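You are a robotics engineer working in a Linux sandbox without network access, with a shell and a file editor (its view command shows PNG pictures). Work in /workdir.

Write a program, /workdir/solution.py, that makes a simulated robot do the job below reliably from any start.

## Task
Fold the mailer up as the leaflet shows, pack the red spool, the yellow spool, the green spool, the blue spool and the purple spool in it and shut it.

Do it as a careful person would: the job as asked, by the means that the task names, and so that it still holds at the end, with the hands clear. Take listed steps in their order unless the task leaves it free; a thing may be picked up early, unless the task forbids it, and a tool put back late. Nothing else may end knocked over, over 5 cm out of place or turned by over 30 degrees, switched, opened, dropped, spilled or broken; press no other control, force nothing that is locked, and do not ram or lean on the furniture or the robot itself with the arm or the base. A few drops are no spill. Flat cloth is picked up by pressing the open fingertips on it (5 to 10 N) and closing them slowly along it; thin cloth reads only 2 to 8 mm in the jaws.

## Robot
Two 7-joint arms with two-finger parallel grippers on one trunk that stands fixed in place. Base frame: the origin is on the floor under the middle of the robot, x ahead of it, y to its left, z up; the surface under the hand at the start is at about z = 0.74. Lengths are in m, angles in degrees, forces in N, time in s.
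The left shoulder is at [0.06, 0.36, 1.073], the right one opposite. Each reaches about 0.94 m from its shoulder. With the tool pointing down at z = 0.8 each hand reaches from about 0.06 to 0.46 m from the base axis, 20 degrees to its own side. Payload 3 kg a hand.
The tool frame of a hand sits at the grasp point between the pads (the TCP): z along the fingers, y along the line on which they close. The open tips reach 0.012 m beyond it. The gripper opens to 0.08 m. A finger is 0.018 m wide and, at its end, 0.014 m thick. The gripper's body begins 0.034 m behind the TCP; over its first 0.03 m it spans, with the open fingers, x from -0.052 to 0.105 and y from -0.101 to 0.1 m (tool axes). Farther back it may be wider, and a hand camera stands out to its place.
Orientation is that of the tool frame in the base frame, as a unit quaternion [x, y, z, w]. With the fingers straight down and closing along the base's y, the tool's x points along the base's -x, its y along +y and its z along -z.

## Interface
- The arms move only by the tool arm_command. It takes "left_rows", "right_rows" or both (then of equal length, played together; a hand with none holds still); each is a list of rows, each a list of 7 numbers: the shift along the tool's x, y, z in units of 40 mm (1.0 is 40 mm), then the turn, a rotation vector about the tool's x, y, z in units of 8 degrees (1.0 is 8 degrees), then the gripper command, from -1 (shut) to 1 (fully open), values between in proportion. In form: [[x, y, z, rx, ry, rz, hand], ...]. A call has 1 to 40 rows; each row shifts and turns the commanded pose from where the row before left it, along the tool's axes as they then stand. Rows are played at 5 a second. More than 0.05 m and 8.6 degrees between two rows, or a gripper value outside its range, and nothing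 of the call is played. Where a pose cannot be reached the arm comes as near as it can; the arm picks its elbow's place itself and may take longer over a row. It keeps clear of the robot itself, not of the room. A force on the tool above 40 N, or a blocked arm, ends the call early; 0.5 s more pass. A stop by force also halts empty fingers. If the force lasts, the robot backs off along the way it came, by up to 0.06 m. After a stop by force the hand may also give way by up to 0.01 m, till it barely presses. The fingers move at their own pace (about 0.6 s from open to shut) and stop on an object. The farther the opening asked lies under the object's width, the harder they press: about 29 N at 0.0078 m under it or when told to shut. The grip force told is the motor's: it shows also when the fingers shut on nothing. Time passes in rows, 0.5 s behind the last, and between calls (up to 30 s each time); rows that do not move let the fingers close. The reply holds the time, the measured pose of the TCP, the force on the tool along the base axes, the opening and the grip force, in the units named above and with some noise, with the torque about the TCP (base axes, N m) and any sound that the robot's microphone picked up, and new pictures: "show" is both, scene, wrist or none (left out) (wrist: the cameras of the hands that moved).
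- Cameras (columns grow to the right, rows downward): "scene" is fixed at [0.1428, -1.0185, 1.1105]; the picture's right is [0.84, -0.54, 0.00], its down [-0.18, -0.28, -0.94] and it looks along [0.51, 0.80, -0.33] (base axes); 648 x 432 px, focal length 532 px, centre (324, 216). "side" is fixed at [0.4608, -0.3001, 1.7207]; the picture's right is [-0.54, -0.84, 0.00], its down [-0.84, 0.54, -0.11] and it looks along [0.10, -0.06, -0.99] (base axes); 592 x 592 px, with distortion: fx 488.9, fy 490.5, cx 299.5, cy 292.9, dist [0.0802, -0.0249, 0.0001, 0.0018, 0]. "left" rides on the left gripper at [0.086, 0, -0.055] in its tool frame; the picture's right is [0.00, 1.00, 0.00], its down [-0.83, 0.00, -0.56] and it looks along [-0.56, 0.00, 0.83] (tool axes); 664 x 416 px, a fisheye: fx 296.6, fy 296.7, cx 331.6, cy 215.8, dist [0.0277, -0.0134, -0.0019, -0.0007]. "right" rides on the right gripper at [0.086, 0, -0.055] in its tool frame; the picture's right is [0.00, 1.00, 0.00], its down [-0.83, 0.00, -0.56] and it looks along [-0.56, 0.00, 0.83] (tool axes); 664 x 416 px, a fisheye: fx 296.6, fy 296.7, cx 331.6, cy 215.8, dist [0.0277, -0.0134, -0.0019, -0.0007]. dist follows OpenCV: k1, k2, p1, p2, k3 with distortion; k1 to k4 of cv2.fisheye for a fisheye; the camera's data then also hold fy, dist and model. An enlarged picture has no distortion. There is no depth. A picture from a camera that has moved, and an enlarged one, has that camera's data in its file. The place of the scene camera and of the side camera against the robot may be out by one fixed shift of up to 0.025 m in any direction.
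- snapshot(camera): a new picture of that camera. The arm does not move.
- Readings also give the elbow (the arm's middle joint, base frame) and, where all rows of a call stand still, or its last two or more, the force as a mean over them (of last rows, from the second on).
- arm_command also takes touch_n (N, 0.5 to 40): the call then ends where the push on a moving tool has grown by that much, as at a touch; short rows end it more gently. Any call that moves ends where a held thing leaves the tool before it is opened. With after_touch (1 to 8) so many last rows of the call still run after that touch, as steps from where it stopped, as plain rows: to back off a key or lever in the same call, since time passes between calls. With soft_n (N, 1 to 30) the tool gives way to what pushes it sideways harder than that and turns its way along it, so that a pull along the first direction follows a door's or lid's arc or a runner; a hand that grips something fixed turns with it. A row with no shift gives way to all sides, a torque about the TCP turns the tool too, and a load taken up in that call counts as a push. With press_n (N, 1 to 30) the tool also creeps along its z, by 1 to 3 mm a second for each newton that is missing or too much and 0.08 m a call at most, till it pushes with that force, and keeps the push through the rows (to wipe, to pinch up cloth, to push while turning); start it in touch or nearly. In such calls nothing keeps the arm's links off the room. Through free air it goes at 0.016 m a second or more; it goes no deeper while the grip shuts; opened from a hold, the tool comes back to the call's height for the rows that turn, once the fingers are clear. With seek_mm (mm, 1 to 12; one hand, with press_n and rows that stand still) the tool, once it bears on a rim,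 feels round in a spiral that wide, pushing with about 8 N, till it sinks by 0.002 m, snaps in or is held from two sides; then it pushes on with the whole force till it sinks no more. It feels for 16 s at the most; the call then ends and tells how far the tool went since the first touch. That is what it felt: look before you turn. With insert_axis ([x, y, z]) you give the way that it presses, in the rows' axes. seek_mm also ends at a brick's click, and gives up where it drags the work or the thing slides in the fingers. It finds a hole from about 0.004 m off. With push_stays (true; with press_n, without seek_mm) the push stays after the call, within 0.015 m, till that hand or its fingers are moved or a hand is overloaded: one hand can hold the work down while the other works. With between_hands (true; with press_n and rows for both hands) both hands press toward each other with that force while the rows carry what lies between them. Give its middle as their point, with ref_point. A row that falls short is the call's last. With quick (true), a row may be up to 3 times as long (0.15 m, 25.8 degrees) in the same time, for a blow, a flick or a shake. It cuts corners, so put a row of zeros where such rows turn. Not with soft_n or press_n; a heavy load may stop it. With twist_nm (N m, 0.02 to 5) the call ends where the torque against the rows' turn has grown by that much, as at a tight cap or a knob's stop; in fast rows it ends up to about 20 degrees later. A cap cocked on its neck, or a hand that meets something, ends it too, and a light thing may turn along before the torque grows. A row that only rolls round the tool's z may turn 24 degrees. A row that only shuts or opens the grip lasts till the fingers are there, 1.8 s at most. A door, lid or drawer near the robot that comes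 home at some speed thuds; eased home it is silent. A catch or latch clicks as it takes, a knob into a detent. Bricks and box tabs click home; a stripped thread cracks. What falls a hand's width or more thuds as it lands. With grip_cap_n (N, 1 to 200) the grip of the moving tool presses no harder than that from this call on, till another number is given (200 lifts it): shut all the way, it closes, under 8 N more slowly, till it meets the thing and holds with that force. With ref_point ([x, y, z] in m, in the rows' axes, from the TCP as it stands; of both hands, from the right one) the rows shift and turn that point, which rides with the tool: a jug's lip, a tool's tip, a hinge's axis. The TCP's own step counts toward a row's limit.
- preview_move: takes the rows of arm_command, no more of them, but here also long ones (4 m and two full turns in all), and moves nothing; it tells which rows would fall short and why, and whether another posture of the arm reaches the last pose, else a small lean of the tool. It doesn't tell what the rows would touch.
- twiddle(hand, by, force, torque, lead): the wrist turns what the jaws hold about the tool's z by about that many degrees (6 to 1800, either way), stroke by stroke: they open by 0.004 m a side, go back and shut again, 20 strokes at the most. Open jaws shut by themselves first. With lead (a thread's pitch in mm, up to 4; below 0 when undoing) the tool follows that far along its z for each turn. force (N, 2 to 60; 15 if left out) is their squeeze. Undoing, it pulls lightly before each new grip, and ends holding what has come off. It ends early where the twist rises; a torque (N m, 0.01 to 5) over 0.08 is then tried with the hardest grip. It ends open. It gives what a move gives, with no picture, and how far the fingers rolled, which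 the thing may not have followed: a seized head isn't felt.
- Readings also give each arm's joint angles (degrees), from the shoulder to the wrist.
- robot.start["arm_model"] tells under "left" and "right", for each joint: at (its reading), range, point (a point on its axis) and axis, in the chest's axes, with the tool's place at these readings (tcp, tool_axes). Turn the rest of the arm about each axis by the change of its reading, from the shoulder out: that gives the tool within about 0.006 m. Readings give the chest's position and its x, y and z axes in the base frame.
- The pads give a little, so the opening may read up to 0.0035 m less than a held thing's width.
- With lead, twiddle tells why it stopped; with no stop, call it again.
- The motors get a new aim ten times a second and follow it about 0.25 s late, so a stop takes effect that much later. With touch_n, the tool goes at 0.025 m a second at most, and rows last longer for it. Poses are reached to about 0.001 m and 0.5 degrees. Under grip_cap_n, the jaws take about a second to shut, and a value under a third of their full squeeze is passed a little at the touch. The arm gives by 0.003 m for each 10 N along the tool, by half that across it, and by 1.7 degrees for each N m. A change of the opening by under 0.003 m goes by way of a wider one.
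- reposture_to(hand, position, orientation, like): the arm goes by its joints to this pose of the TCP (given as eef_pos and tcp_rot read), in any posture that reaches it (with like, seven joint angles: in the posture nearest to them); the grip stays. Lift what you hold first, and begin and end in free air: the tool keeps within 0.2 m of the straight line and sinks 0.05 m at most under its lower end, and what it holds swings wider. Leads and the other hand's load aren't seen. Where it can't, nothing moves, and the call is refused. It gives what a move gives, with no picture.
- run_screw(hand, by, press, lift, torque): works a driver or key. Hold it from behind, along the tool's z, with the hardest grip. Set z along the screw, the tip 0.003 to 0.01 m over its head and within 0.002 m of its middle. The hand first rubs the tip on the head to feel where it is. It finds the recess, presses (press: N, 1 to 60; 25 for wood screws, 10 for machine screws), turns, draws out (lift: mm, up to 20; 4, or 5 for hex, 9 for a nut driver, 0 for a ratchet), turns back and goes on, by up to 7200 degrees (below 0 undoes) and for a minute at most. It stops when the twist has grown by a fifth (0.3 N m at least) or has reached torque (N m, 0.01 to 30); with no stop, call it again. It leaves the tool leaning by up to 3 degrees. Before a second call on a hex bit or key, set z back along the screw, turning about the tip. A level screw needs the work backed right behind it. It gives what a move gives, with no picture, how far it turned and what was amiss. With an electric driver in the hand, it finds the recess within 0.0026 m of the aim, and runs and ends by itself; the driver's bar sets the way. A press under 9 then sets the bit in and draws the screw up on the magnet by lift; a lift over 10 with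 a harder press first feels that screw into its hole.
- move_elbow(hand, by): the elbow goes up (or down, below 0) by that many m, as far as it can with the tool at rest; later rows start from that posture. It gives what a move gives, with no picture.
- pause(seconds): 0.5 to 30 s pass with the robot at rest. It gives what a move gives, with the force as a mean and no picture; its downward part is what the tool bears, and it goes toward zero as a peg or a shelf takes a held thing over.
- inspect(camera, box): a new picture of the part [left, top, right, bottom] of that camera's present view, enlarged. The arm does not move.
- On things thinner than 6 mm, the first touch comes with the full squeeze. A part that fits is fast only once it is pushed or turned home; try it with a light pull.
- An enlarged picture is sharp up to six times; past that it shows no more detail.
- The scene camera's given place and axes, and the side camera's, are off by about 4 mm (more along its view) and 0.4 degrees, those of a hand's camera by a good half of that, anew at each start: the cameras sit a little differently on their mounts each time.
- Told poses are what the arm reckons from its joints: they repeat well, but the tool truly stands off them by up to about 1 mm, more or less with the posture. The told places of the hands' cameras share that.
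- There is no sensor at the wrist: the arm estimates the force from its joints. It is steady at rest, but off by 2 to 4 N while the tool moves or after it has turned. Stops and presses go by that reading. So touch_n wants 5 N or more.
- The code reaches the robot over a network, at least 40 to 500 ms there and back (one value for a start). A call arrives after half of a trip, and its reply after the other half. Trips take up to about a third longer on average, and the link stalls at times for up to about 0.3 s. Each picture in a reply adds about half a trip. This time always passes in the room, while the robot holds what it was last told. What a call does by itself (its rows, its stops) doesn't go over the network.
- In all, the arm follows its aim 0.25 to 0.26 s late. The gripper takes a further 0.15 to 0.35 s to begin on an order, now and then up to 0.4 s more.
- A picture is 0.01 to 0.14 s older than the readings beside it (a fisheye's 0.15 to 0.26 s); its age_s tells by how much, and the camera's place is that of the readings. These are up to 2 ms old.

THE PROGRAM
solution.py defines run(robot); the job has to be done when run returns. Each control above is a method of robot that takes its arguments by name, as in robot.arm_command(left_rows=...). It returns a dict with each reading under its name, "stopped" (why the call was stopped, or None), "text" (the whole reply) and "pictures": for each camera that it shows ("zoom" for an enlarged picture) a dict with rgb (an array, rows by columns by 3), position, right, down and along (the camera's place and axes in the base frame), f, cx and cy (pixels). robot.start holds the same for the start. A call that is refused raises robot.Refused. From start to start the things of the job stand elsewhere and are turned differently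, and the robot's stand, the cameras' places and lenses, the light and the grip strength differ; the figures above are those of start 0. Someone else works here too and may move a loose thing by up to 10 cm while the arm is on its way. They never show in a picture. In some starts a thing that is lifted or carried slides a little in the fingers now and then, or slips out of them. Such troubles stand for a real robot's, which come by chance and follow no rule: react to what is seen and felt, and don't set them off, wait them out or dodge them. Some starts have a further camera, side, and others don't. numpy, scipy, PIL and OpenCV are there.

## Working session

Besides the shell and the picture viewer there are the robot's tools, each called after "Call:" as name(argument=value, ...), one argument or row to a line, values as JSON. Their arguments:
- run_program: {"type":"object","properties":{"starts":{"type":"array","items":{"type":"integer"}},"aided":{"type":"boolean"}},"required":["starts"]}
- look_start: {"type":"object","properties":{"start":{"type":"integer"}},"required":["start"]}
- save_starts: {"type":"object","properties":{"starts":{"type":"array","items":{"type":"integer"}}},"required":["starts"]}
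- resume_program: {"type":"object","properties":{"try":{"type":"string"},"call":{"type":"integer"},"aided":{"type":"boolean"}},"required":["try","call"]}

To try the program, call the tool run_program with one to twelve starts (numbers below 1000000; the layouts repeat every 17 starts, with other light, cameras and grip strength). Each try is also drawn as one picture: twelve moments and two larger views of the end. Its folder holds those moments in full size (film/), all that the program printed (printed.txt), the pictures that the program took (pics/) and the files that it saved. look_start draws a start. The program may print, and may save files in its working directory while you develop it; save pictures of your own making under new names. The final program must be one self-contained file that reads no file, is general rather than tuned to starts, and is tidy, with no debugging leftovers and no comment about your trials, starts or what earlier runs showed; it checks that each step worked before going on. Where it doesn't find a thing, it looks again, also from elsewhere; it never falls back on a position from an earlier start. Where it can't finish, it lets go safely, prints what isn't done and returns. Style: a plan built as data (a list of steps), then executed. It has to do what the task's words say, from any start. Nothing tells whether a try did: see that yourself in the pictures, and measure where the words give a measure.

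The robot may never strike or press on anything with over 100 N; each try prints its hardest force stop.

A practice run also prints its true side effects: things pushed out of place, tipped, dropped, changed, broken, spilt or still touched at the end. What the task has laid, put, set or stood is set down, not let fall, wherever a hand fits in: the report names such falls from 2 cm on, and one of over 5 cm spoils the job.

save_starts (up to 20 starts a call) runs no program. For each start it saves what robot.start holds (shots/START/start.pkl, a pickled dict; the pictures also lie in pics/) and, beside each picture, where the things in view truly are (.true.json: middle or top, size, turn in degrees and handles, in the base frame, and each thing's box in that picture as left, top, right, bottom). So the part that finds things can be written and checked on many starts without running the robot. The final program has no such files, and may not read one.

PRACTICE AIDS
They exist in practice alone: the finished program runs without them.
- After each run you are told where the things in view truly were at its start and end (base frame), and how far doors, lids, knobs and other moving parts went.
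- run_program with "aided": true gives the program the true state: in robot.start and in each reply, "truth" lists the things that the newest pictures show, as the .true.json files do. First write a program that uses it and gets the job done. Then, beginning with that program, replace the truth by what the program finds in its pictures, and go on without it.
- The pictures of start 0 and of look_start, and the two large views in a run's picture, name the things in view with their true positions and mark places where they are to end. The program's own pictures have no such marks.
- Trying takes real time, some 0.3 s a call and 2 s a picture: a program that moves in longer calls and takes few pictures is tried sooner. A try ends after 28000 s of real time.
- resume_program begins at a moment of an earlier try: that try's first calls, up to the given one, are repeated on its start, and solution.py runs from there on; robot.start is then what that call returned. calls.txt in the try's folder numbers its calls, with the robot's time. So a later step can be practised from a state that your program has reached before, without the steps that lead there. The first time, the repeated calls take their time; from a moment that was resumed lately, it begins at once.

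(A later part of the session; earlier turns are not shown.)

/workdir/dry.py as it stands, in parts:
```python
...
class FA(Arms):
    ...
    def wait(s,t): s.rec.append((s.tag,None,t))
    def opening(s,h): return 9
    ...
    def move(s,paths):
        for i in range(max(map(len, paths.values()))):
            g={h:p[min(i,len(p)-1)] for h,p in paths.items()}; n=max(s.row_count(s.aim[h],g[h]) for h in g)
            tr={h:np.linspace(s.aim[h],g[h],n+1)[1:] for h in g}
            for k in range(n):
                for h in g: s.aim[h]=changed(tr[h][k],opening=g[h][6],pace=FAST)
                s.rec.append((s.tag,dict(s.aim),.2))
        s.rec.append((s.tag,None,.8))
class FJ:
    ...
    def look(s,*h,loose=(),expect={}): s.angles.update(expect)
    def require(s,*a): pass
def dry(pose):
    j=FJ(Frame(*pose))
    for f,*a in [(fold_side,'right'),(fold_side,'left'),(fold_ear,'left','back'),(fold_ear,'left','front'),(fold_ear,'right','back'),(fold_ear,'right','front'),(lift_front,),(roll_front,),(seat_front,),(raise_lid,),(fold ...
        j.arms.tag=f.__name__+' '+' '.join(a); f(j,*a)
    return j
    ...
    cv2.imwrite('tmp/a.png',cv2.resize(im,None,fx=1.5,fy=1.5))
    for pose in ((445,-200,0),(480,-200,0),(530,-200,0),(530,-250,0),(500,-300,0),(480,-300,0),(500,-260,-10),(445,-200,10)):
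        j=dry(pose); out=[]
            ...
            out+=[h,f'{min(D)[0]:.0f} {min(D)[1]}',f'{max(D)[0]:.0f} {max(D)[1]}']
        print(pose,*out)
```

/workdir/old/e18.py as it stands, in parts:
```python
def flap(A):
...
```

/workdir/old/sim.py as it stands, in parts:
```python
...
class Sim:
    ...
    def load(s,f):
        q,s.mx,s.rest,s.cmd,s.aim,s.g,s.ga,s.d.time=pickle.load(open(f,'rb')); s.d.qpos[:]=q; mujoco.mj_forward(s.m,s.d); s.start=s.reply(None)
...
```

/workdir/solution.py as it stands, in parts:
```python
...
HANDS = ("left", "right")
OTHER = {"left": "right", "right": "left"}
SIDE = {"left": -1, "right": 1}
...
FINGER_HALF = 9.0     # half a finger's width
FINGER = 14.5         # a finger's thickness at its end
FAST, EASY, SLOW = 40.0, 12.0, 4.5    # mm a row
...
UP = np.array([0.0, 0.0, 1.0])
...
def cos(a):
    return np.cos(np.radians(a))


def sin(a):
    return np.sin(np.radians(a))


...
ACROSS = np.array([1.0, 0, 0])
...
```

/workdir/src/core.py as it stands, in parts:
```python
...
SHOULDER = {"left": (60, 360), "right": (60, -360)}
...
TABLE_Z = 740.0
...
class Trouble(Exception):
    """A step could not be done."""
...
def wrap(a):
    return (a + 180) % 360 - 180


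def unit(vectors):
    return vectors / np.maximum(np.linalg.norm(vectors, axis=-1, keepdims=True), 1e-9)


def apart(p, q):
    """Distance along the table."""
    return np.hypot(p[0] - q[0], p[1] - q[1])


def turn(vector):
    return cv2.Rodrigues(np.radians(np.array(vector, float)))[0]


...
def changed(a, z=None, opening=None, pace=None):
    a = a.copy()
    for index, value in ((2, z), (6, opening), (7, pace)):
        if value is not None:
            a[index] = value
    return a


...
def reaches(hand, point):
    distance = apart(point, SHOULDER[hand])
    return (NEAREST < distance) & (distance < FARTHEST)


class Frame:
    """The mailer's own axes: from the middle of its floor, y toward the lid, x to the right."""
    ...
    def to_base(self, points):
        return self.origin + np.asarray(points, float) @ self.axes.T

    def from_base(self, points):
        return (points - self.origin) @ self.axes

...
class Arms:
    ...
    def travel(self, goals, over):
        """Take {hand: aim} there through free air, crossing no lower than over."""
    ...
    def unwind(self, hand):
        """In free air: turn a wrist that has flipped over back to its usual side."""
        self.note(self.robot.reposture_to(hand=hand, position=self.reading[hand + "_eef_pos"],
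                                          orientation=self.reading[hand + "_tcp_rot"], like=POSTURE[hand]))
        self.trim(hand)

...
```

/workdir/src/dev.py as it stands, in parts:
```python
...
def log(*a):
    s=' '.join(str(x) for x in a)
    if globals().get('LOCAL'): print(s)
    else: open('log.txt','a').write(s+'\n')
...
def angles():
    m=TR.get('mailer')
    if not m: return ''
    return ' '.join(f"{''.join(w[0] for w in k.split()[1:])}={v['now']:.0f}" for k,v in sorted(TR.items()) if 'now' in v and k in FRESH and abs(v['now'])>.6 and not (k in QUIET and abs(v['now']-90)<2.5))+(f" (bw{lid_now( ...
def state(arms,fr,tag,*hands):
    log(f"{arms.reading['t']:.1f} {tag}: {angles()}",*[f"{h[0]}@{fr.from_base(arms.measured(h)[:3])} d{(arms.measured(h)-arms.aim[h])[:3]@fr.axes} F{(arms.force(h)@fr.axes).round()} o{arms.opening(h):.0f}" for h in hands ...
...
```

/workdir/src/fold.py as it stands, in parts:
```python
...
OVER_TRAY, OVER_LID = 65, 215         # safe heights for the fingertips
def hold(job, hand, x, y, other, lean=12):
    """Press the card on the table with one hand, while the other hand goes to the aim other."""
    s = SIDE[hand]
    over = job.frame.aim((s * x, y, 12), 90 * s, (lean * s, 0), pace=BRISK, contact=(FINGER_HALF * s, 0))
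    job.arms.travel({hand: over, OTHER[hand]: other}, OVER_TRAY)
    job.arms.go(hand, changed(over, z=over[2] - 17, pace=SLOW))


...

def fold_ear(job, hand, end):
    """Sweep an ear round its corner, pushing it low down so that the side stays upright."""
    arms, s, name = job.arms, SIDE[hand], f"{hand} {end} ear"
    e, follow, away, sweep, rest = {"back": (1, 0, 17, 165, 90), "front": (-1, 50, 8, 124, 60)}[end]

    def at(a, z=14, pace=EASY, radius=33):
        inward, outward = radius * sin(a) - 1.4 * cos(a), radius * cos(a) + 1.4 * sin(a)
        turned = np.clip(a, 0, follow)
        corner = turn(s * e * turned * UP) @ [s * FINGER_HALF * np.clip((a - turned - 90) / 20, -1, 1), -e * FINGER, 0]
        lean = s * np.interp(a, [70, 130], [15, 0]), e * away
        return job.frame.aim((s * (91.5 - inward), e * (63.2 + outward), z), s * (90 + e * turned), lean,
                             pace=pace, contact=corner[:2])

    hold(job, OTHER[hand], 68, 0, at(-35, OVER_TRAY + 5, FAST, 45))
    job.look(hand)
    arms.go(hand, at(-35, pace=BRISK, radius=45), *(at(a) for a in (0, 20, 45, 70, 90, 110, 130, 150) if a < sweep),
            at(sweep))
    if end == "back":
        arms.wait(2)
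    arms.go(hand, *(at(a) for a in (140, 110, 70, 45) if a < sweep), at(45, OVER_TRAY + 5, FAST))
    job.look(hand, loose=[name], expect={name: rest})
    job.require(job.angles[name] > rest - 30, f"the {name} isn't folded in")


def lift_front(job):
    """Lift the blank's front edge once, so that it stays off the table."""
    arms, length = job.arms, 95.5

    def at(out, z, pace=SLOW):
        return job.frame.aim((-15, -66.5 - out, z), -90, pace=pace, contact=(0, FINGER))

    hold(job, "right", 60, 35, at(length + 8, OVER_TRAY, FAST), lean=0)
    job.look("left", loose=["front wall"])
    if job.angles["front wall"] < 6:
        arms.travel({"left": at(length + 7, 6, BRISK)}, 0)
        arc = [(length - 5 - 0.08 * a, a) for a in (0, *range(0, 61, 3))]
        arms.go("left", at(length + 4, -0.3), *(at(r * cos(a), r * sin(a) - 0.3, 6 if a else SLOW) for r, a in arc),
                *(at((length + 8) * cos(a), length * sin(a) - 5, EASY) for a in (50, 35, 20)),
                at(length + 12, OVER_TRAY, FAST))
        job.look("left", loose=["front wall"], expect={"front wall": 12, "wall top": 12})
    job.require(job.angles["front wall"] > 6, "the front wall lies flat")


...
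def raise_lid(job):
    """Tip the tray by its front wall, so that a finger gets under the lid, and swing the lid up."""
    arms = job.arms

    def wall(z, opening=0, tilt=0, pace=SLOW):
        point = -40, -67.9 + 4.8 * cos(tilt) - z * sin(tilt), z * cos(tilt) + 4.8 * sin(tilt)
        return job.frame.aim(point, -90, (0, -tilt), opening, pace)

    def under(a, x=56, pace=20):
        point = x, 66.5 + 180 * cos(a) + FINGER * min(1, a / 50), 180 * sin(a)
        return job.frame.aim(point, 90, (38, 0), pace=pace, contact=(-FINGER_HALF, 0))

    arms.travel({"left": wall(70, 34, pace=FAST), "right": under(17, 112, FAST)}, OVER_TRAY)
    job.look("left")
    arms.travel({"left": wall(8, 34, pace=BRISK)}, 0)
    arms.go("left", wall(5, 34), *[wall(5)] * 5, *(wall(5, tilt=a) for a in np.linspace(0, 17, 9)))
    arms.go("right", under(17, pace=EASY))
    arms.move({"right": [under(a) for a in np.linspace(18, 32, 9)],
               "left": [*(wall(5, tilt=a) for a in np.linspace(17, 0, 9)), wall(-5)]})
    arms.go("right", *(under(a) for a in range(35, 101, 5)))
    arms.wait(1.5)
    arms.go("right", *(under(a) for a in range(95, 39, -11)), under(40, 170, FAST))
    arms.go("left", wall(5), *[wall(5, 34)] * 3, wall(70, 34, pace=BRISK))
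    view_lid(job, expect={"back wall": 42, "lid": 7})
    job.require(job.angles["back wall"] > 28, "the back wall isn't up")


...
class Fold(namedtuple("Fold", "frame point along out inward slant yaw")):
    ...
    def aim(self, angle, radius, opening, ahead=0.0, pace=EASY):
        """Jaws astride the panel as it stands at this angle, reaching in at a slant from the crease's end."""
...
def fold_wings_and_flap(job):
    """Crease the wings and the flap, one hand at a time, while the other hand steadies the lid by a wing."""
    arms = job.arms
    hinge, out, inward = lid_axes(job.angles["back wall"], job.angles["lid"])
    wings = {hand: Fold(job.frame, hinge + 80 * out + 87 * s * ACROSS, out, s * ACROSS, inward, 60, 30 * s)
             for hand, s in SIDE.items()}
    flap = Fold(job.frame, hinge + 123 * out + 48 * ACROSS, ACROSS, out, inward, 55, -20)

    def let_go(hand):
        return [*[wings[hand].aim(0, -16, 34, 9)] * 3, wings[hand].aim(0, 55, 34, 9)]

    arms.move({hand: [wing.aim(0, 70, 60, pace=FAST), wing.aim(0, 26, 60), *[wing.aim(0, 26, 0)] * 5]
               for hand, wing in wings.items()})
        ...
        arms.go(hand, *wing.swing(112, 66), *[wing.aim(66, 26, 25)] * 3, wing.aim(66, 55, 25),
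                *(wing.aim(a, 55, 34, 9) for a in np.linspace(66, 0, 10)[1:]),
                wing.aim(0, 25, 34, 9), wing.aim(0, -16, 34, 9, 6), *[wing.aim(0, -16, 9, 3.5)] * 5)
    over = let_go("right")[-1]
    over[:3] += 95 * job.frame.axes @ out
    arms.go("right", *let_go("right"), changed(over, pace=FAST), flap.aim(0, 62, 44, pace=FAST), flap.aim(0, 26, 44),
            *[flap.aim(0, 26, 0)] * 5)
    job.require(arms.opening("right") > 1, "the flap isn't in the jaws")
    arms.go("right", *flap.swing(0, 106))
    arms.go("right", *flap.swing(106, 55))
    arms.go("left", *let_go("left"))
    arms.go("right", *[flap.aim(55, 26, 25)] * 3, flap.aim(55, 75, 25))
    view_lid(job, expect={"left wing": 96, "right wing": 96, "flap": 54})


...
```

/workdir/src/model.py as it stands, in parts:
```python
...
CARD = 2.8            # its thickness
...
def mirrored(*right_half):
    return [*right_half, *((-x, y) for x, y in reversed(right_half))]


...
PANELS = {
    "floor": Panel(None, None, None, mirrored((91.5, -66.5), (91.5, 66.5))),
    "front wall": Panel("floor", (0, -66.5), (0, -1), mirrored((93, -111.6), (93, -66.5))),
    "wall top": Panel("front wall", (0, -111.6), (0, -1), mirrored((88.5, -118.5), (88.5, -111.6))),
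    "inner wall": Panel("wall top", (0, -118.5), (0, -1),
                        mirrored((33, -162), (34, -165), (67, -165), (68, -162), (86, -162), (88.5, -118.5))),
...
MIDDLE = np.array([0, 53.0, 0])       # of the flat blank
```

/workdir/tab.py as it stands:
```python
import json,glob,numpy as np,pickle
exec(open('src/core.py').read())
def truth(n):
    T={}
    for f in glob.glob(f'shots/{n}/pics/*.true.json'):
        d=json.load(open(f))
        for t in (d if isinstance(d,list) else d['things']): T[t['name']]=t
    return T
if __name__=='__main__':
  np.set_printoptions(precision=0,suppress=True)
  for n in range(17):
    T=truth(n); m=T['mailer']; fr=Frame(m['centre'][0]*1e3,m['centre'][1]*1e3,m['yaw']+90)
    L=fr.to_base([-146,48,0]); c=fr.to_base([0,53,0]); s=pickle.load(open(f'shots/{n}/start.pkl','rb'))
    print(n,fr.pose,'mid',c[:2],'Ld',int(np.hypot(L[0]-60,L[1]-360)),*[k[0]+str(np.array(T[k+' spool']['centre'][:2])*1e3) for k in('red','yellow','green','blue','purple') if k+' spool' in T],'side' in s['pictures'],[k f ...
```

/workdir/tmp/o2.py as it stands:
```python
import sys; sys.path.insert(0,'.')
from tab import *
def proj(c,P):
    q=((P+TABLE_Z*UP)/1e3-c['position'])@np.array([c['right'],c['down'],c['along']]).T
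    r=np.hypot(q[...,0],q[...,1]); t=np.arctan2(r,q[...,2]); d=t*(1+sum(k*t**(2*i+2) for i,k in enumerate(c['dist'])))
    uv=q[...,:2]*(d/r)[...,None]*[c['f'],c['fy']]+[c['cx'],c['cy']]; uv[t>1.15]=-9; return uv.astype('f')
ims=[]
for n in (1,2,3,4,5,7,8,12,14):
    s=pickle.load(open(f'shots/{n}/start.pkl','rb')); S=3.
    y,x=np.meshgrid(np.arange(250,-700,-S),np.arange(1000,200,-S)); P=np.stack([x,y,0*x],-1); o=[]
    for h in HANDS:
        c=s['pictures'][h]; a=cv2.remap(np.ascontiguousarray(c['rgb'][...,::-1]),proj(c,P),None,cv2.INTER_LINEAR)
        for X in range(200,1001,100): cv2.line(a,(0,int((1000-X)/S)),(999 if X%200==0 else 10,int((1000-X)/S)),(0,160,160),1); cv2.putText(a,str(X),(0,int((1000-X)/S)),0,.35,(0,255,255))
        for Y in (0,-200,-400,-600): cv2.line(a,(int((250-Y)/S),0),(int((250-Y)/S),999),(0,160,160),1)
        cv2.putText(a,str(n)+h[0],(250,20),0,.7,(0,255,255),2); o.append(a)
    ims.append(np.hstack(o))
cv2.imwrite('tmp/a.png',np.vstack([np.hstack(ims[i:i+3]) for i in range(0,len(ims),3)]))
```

View /workdir/tmp/a.png

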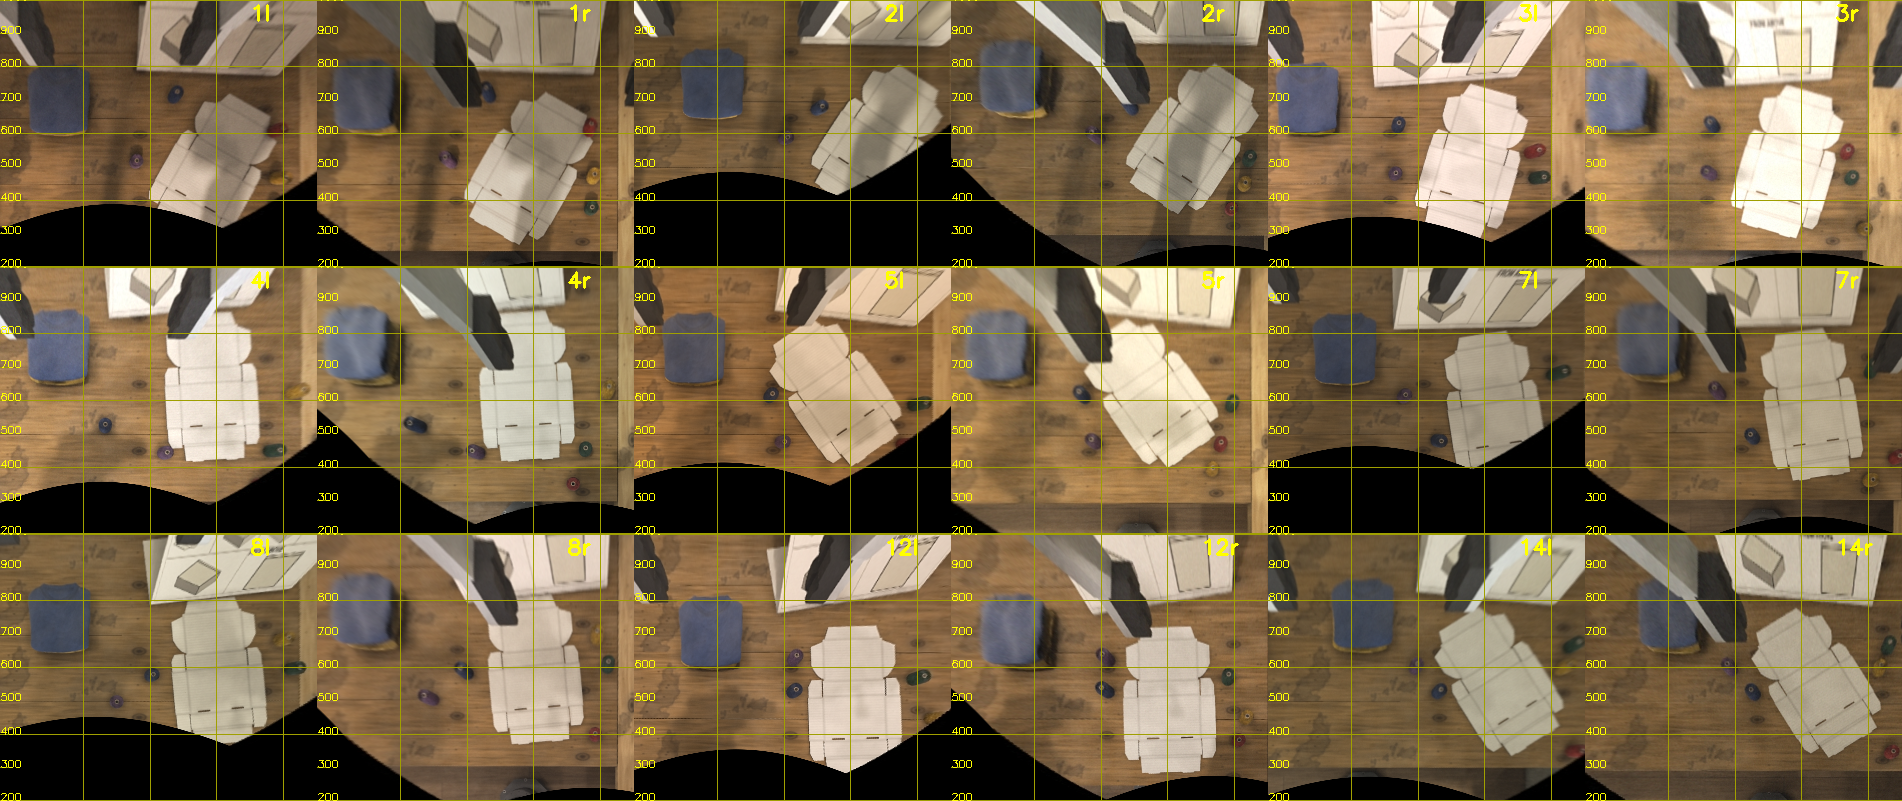

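```bash
cd /workdir
cat >> src/model.py <<'E'
SLOTS = [[(s * 32, -58.5), (s * 68.5, -58.5), (s * 68.5, -62.7), (s * 32, -62.7)] for s in (-1, 1)]
CREASES = list(PANELS)[1:]
FINE = 4              # cells to the mm in the blank's map


def blank_map():
    """Which panel lies where in the flat blank (counted from 1), from (-140, -170) on."""
    cells = np.zeros((445 * FINE, 280 * FINE), np.uint8)
    outlines = [*enumerate((panel.outline for panel in PANELS.values()), 1), *((0, slot) for slot in SLOTS)]
    for number, outline in outlines:
        cv2.fillPoly(cells, [np.int32(np.round(np.add(outline, (140, 170)) * FINE))], number)
    return cells


def edge_marks(spacing=6):
    """Points along all edges of the flat panels, on both faces: panel, place, and the edge's direction."""
    marks = []
    for index, outline in [*enumerate(panel.outline for panel in PANELS.values()), *((0, slot) for slot in SLOTS)]:
        for p, q in zip(np.array(outline), np.roll(outline, -1, 0)):
            count = int(apart(p, q) / spacing)
            marks += [(index, *(p + (q - p) * (i + 0.5) / count), z, *unit(q - p), 0)
                      for i in range(count) for z in (0, CARD)]
    marks = np.array(marks)
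    return marks[:, 0].astype(int), marks[:, 1:4], marks[:, 4:]


BLANK_MAP = blank_map()
MARK_PANEL, MARK_PLACE, MARK_ALONG = edge_marks()


class Shape:
    """The mailer in space, for a state: x, y, heading and the angles of its creases."""

    def __init__(self, state):
        frame = Frame(*state[:3])
        placed = {"floor": (frame.axes, frame.origin)}
        for name, angle in zip(CREASES, state[3:]):
            parent, crease, out, _ = PANELS[name]
            (axes, origin), hinge = placed[parent], np.array([*crease, CARD / 2])
            folded = axes @ turn([angle * out[1], -angle * out[0], 0])
            placed[name] = folded, origin + (axes - folded) @ hinge
        self.axes, self.origins = map(np.array, zip(*placed.values()))
        self.marks = np.einsum("nij,nj->ni", self.axes[MARK_PANEL], MARK_PLACE) + self.origins[MARK_PANEL]

    def directions(self):
        return np.einsum("nij,nj->ni", self.axes[MARK_PANEL], MARK_ALONG)

    def depth(self, eye, points):
        """How far it is from the eye to the card, in the direction of each point."""
        rays, nearest = unit(points - eye), np.full(len(points), np.inf)
        for number, (axes, origin) in enumerate(zip(self.axes, self.origins), 1):
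            start, ways = (eye - origin) @ axes, rays @ axes
            for face in (0, CARD):
                far = (face - start[2]) / (ways[:, 2] + 1e-12)
                column = np.clip((start[0] + far * ways[:, 0] + 140) * FINE + 0.5, 0, 280 * FINE - 1).astype(int)
                row = np.clip((start[1] + far * ways[:, 1] + 170) * FINE + 0.5, 0, 445 * FINE - 1).astype(int)
                nearest = np.where((BLANK_MAP[row, column] == number) & (0 < far) & (far < nearest), far, nearest)
        return nearest


# ---------------------------------------------------------------- the table

CELL = 4
GRID = np.stack(np.mgrid[200:1000:CELL, -820:300:CELL, 0:1], -1)[:, :, 0].astype(float)
BLANK = mirrored((88, -165), (135, -122), (137, 115), (125, 213), (71, 271))    # a line round the flat blank


def cell_of(point):
    return tuple(np.clip(np.round((point[:2] - GRID[0, 0, :2]) / CELL), 0, np.subtract(GRID.shape[:2], 1)).astype(int))


def cover(frame, *outlines):
    """The table's cells under these outlines, which are told in the mailer's axes."""
    cells = np.zeros(GRID.shape[:2], np.uint8)
    for outline in outlines:
        corners = (frame.to_base([(x, y, 0) for x, y in outline]) - GRID[0, 0]) / CELL
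        cv2.fillPoly(cells, [np.int32(corners[:, 1::-1].round())], 1)
    return cells > 0


def room_from(cells):
    """For each of the table's cells, how far it is from these."""
    return cv2.distanceTransform(np.uint8(~cells), cv2.DIST_L2, 5) * CELL


def distance_from(point):
    return apart(np.moveaxis(GRID, -1, 0), point)

E
cat > src/carry.py <<'E'

# ---------------------------------------------------------------- moving spools

def grip_yaw(job, hand, colour, wanted):
    """The yaw near wanted at which the open fingers have room on both sides of the spool."""
    taken = job.cluttered | job.spool_cells(but=colour)
    if job.angles["front wall"] > 45:
        taken |= cover(job.frame, PANELS["floor"].outline)
    room, place = room_from(taken), job.spools[colour]

    def merit(yaw):
        fingers = [room[cell_of(place + reach * np.array([-sin(yaw), cos(yaw)]))] for reach in (-44, 44)]
        return min(*fingers, 26) - abs(yaw - wanted) / 30

    return max(SIDE[hand] * np.arange(-15, 121, 15), key=merit)


def pick(job, hand, colour, yaw):
    """Look at a spool from close above it, and take it."""
    arms = job.arms
    for _ in range(4):
        place = job.spools[colour]
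        arms.travel({hand: aim((*place, 75), grip_yaw(job, hand, colour, yaw), opening=64)}, 75)
        job.require(colour in job.look_at_spools(hand), f"the {colour} spool isn't to be seen")
        if apart(place, job.spools[colour]) < 12:
            break
    arms.aim[hand][4:6] *= 1
    over = aim((*job.spools[colour], 40), arms.aim[hand][3], opening=64)
    arms.go(hand, over, changed(over, z=6, pace=EASY), *[changed(over, z=6, opening=12)] * 4)
    require_held(job, hand, colour)


def require_held(job, hand, colour):
    job.require(17 < job.arms.opening(hand) < 46, f"the {colour} spool isn't in the jaws")


def put(job, hand, colour, way, goal):
    """Carry the spool by way of these aims, set it down at the aim goal and let go."""
    arms = job.arms
    height = way[-1][2]
    arms.go(hand, changed(arms.aim[hand], z=way[0][2], pace=BRISK), *(changed(a, opening=12) for a in way))
    require_held(job, hand, colour)
    goal = changed(goal, opening=12, pace=SLOW)
    arms.go(hand, changed(goal, z=goal[2] + 12, pace=BRISK), goal, *[changed(goal, opening=45)] * 3,
            changed(goal, z=max(height, 75), opening=45, pace=BRISK))


def park(job, colour, needed):
    """Set a spool down at the nearest free place off the needed cells."""
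    place = job.spools[colour]
    hand = "left" if reaches("left", place) and place[1] > job.frame.origin[1] else "right"
    cells = np.moveaxis(GRID, -1, 0)
    free = ((room_from(needed) > 40) & (room_from(job.cluttered | job.spool_cells(but=colour)) > 58)
            & reaches(hand, cells) & (cells[0] > job.spot.origin[0] - 55) & (cells[1] > -620))
    job.require(free.any(), f"there is no free place for the {colour} spool")
    goal = GRID[free][np.argmin(distance_from(place)[free])]
    job.arms.travel({OTHER[hand]: ASIDE[OTHER[hand]]}, OVER_TRAY)
    pick(job, hand, colour, 45 * SIDE[hand])
    goal = aim(goal + 6 * UP, job.arms.aim[hand][3])
    put(job, hand, colour, [changed(goal, z=38)], goal)
    job.spools[colour] = goal[:2]
    job.look_at_spools(hand)


def pack(job, colour, x, y, yaw):
    """Put a spool at its place in the box."""
    place = job.spools[colour]
    hand = "left" if reaches("left", place) and job.frame.from_base([*place, 0])[0] < 0 else "right"
    s = SIDE[hand]
    pick(job, hand, colour, s * yaw)
    way = [job.frame.aim((s * 205, -10, 64), s * yaw), job.frame.aim((x, y, 64), s * yaw)]
    put(job, hand, colour, way, job.frame.aim((x, y, 6 + CARD), s * yaw))
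    seen = job.look_at_spools(hand)
    job.look(hand)
    job.arms.go(hand, job.frame.aim((s * 240, -10, 80), s * yaw, opening=64))
    job.require(colour in seen and job.is_packed(colour), f"the {colour} spool isn't in the box")


# ---------------------------------------------------------------- moving the blank

ASIDE = {"left": aim((450, 250, OVER_LID), -55, opening=70), "right": aim((430, -620, OVER_LID), 55, opening=70)}
WORK_ROOM = mirrored((160, -66), (160, 240), (80, 288))    # what folding needs free of tall things
HAND_ROOM = [(-165, -265), (165, -265), (165, 190), (245, 190), (245, 290), (-165, 290)]    # ... and of low ones

# Where a hand can bear on the flat blank's edge: the point, the yaw that faces it, and the opening.
Touch = namedtuple("Touch", "point yaw opening")
GRIPS = [(Touch((-136.5, 0), -90, 70), Touch((136.5, 0), 90, 70)),
         (Touch((-87.2, -143), -90, 0), Touch((87.2, -143), 90, 0)),
         (Touch((0, -165), 0, 76), Touch((0, 271), 180, 76))]
SHOVES = [Touch((s * 136, 44), s * 90, 70) for s in (-1, 1)]


def choose_spot(job):
    """Where both hands reach all round the blank, and nothing stands in their way."""
    def cost(frame):
        stretch = [apart(frame.to_base((s * 45, 215, 0)), SHOULDER[hand]) for hand, s in SIDE.items()]
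        return (np.sum(cover(frame, WORK_ROOM) & job.cluttered) * 6 + max(0, max(stretch) - 850) * 3
                + np.linalg.norm((frame.pose - (495, -200, 4)) * (1, 0.5, 3)))

    return min((Frame(x, y, heading) for x in range(435, 506, 10) for y in range(-320, -179, 10)
                for heading in (-4, 0, 4, 8)), key=cost)


def touching(frame, hand, touch, gap=0, z=0.7, pace=FAST):
    out = np.array([sin(touch.yaw), -cos(touch.yaw)])
    yaw = 90 * SIDE[hand] + wrap(frame.heading + touch.yaw - 90 * SIDE[hand])
    return aim(frame.to_base((*touch.point + (FINGER_HALF + gap) * out, z)), yaw, opening=touch.opening, pace=pace)


def can_grip(frame, grip):
    aims = {hand: touching(frame, hand, touch) for hand, touch in grip.items()}
    return all(reaches(hand, a) and abs(a[3] - 90 * SIDE[hand]) < 52 for hand, a in aims.items())


def way_between(start, goal):
    """The blank's poses on its way. It goes toward the robot first, and away from it last."""
    p, q, swing = start.to_base(MIDDLE), goal.to_base(MIDDLE), wrap(goal.heading - start.heading)
    way = []
    for part in np.linspace(0, 1, int(3 + abs(swing) / 3 + abs(q[1] - p[1]) / 11 + abs(q[0] - p[0]) / 7)):
        ahead = np.clip(2 * part - (q[0] > p[0]), 0, 1)
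        heading = start.heading + part * swing
        origin = p + (q - p) * (ahead, part, 0) - Frame(0, 0, heading).to_base(MIDDLE)
        way.append(Frame(*origin[:2], heading))
    return way


def plan_carries(frame, goal):
    """The grips that bring the blank to the goal, each with the poses that it takes it through."""
    carries = []
    while len(carries) < 6 and (apart(frame.origin, goal.origin) > 9 or abs(wrap(frame.heading - goal.heading)) > 3):
        way = way_between(frame, goal)
        grips = [dict(zip(HANDS, pair[::order])) for pair in GRIPS for order in (1, -1)]
        lengths = [next((i for i, pose in enumerate(way) if not can_grip(pose, grip)), len(way)) for grip in grips]
        if max(lengths) > 1:
            carries.append((grips[np.argmax(lengths)], way[:max(lengths)]))
        else:
            touch = min(SHOVES, key=lambda shove: frame.to_base((*shove.point, 0))[1])
            way = [Frame(*frame.to_base(-far * sin(touch.yaw) * ACROSS)[:2], frame.heading) for far in range(0, 57, 8)]
            carries.append(({"right": touch}, way))
        frame = carries[-1][1][-1]
    return carries


def bring_blank(job):
    """Slide the blank to the work spot between the two hands, after setting aside the spools in its way."""
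    arms = job.arms
    job.spot = choose_spot(job)
    for _ in range(20):
        carries = plan_carries(job.frame, job.spot)
        needed = cover(job.spot, HAND_ROOM)
        for grip, way in carries:
            for pose in way:
                needed |= cover(pose, BLANK)
                for hand, touch in grip.items():
                    needed |= distance_from(touching(pose, hand, touch, -15)) < 55
        room = room_from(needed)
        in_the_way = [colour for colour, place in job.spools.items() if room[cell_of(place)] < 27]
        if in_the_way:
            park(job, max(in_the_way, key=lambda colour: job.spools[colour][1]), needed)
            continue
        if not carries:
            return
        grip, way = carries[0]
        arms.travel({**ASIDE, **{hand: touching(way[0], hand, touch, 8, 90) for hand, touch in grip.items()}}, 75)
        job.look(*grip)
        error = job.frame.pose - way[0].pose
        if np.hypot(*error[:2]) > 10 or abs(wrap(error[2])) > 3:
            continue
        way = [Frame(*pose.pose + error * part) for pose, part in zip(way, np.linspace(1, 0, len(way)))]
        arms.travel({hand: touching(way[0], hand, touch, 8, 8) for hand, touch in grip.items()}, 0)
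        arms.move({hand: [touching(way[0], hand, touch, 8, pace=SLOW), touching(way[0], hand, touch, -2, pace=3),
                          *(touching(pose, hand, touch, -2) for pose in way),
                          touching(way[-1], hand, touch, 7, pace=SLOW), touching(way[-1], hand, touch, 8, 90)]
                   for hand, touch in grip.items()})
        job.frame = way[-1]
        job.look(*grip)
    raise Trouble("the blank doesn't come to the work spot")

E
sed -i '/arms.aim\[hand\]\[4:6\] \*= 1/d' src/carry.py
python3 - <<'E'
import re
s=open('/workdir/src/fold.py').read()
a=s.index('def fold_ear'); b=s.index('def lift_front')
s=s[:a]+'''# How an ear is swept: its end of the side, where the finger pushes it, how far the hand turns with it and leans
# away from it, how far it is swept, for how long, and where it springs back to.
Sweep = namedtuple("Sweep", "end radius z follow lean angle seconds rest")
SWEEPS = {"back": Sweep(1, 43, 18, 0, 12, 165, 2, 90), "front": Sweep(-1, 35, 14, 50, 8, 124, 0.5, 62)}


def fold_ears(job, hand):
    """Sweep a side's two ears round their corners, pushing low down so that the side stays upright."""
    arms, s = job.arms, SIDE[hand]
    ears = {f"{hand} {end} ear": sweep for end, sweep in SWEEPS.items()}

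    def at(sweep, a, z=None, pace=EASY):
        e, turned = sweep.end, np.clip(a, 0, sweep.follow)
        inward, outward = sweep.radius * sin(a) - 1.4 * cos(a), sweep.radius * cos(a) + 1.4 * sin(a)
        corner = turn(s * e * turned * UP) @ [s * FINGER_HALF * np.clip((a - turned - 90) / 20, -1, 1), -e * FINGER, 0]
        lean = s * np.interp(a, [70, 130], [13, 0]), e * sweep.lean
        return job.frame.aim((s * (91.5 - inward), e * (63.2 + outward), z or sweep.z), s * (90 + e * turned), lean,
                             pace=pace, contact=corner[:2])

    beside = job.frame.aim((s * 115, 0, 95), s * 90)
    hold(job, OTHER[hand], 68, 0, beside)
    job.look(hand)
    for name, sweep in ears.items():
        arms.travel({hand: at(sweep, -27, pace=BRISK)}, 72)
        arms.go(hand, *(at(sweep, a) for a in np.linspace(0, sweep.angle, 8)))
        arms.wait(sweep.seconds)
        arms.go(hand, *(at(sweep, a) for a in np.linspace(sweep.angle, 45, 5)[1:]), at(sweep, 45, 72, FAST))
    arms.go(hand, beside)
    job.look(*HANDS, loose=list(ears), expect={name: sweep.rest for name, sweep in ears.items()})
    for name, sweep in ears.items():
        job.require(job.angles[name] > sweep.rest - 30, f"the {name} isn't folded in")


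'''+s[b:]
s=s.replace('inward, 60, 30 * s)','inward, 55, 30 * s)').replace('range(35, 101, 5)))\n    arms.wait(1.5)','range(35, 111, 5)))\n    arms.wait(2.5)').replace('range(95, 39, -11)), under(40, 170, FAST)','range(100, 44, -11)), under(45, 170, FAST)').replace('"back wall": 42, "lid": 7','"back wall": 50, "lid": 7')
s=s.replace('''    arms.go("right", *flap.swing(0, 106))
    arms.go("right", *flap.swing(106, 55))''','''    arms.go("right", *flap.swing(0, 104))
    arms.go("right", *flap.swing(104, 55))''')
s=s.replace('''def lift_front(job):''','''def unwind_wrists(job):
    """Work near a shoulder can turn that wrist over, which shortens the arm's reach."""
    arms = job.arms
    for hand in filter(arms.flipped, HANDS):
        arms.travel({OTHER[hand]: ASIDE[OTHER[hand]]}, OVER_TRAY)
        arms.go(hand, aim((350, -330 * SIDE[hand], 130), 90 * SIDE[hand], (-12, 0)))
        arms.unwind(hand)


def lift_front(job):''')
open('/workdir/src/fold.py','w').write(s)
d=open('/workdir/dry.py').read().replace("(fold_ear,'left','back'),(fold_ear,'left','front'),(fold_ear,'right','back'),(fold_ear,'right','front')","(fold_ears,'left'),(fold_ears,'right')").replace("((445,-200,0),(480,-200,0),(530,-200,0),(530,-250,0),(500,-300,0),(480,-300,0),(500,-260,-10),(445,-200,10))","((445,-200,4),(495,-200,4),(495,-250,4),(495,-240,0),(455,-290,0),(475,-290,0),(465,-310,4))").replace("print(pose,*out)","print(pose,*out,round(apart(j.frame.to_base((-45,215,0)),SHOULDER['left'])))")
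open('/workdir/dry.py','w').write(d)
E
python3 dry.py | grep -v -e side -e _front
```

```text
fold_ears left 27 s <28 [-133. -132.] [ 72. 138.] <50 [-236. -221.] [177. 228.] leaf [-131.  227.   31.]
fold_ears right 27 s <28 [ -72. -132.] [133. 138.] <50 [-177. -221.] [236. 228.] leaf [131. 227.  31.]
raise_lid  28 s <28 [ -62. -174.] [237. 261.] <50 [ -62. -174.] [246. 261.] leaf [165. 344.  70.]
fold_wings_and_flap  65 s <28 [0. 0.] [0. 0.] <50 [-264.    0.] [264. 125.] leaf [ 91. 335. 221.]
shut  35 s <28 [-125. -187.] [16. 97.] <50 [-162. -228.] [ 37. 153.] leaf [ 15. 340. 175.]
(445, -200, 4) left 388 fold_ears left 616 fold_ears left right 180 fold_ears right 632 shut  778
(495, -200, 4) left 415 fold_ears left 651 fold_ears left right 228 fold_ears right 680 shut  817
(495, -250, 4) left 456 fold_ears left 686 fold_ears left right 227 fold_ears right 670 fold_wings_and_flap  849
(495, -240, 0) left 445 fold_ears left 686 fold_ears left right 220 fold_ears right 669 shut  855
```

```bash
cd /workdir && python3 - <<'E'
s=open('src/carry.py').read()
s=s.replace('''        stretch = [apart(frame.to_base((s * 45, 215, 0)), SHOULDER[hand]) for hand, s in SIDE.items()]
''','''        stretch = apart(frame.to_base((-45, 215, 0)), SHOULDER["left"])
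''').replace('max(0, max(stretch) - 850) * 3','max(0, stretch - 868) * 5')
open('src/carry.py','w').write(s)
E
cat > tmp/col.py <<'E'
import sys,os; sys.path.insert(0,'.')
from tab import *
exec(open('tmp/o2.py').read().split('ims=[]')[0])
np.set_printoptions(precision=2,suppress=True,linewidth=220)
tiles=[];D={}
for n in sorted(os.listdir('shots'),key=int):
    s=pickle.load(open(f'shots/{n}/start.pkl','rb')); T=truth(n); m=T['mailer']; fr=Frame(m['centre'][0]*1e3,m['centre'][1]*1e3,m['yaw']+90); row=[]
    for h,cols in (('right',('red','yellow','green')),('left',('blue','purple'))):
        c=s['pictures'][h]; S=lambda P:cv2.remap(c['rgb'],proj(c,P),None,cv2.INTER_LINEAR)
        g=np.stack(np.mgrid[-60:60:4,-40:60:4,2:3],-1)[:,:,0]; v=S(fr.to_base(g)).reshape(-1,3); card=np.median(v[v.sum(1)>0],0); wood=np.median(c['rgb'][60:280,150:510].reshape(-1,3),0)
        ch=lambda v:np.log((v+4)/(card+4))@np.array([[1,-1,0],[0,1,-1],[1/3]*3]).T
        D.setdefault('wood',[]).append(ch(wood)); D.setdefault('card',[]).append(np.log(card+4)@np.array([[1,-1,0],[0,1,-1],[1/3]*3]).T)
        for k in cols:
            if k+' spool' not in T: row.append(np.zeros((70,70,3),'u1')); continue
            p=np.array(T[k+' spool']['centre'])*1e3-TABLE_Z*UP+11*UP; g=np.stack(np.mgrid[-35:35,-35:35,0:1],-1)[:,:,0]; a=S(p+g); r=np.linalg.norm(g,axis=-1); row.append(a)
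            v=np.median(a[(r>8)&(r<15)],0)
            if v.sum()>0: D.setdefault(k,[]).append(ch(v)); D.setdefault(k+'-wood',[]).append(ch(v)-ch(np.median(a[(r>27)&(r<35)],0)))
    tiles.append(np.vstack(row))
for k,v in D.items(): v=np.array(v); print(k.ljust(12),np.nanmedian(v,0),np.nanmin(v,0),np.nanmax(v,0))
cv2.imwrite('tmp/a.png',np.hstack(tiles)[...,::-1])
E
python3 tmp/col.py 2>&1 | grep -v Warn
```

```text
wood         [ 0.17  0.25 -0.62] [ 0.01  0.01 -0.81] [ 0.2   0.32 -0.11]
card         [0.06 0.12 5.15] [0.   0.06 4.5 ] [0.14 0.23 5.53]
red          [ 0.57  0.01 -1.09] [ 0.41 -0.06 -1.36] [ 0.67  0.07 -0.73]
red-wood     [ 0.37 -0.26 -0.26] [ 0.18 -0.31 -0.87] [ 0.48  0.01 -0.07]
yellow       [ 0.2   0.53 -0.84] [ 0.18  0.36 -1.07] [ 0.25  0.65 -0.34]
yellow-wood  [0.01 0.23 0.03] [-0.02  0.03 -0.15] [0.03 0.29 0.18]
green        [-0.14  0.09 -1.19] [-0.2   0.02 -1.38] [ 0.1   0.22 -0.91]
green-wood   [-0.32 -0.19 -0.34] [-0.41 -0.24 -0.56] [-0.04 -0.    0.06]
blue         [-0.07 -0.25 -1.14] [-0.13 -0.3  -1.29] [-0.03 -0.18 -0.73]
blue-wood    [-0.25 -0.5  -0.35] [-0.31 -0.57 -0.58] [-0.2  -0.43 -0.19]
purple       [ 0.16 -0.24 -0.95] [ 0.12 -0.28 -1.14] [ 0.19 -0.19 -0.65]
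purple-wood  [-0.01 -0.49 -0.17] [-0.05 -0.58 -0.28] [ 0.02 -0.39 -0.07]
```

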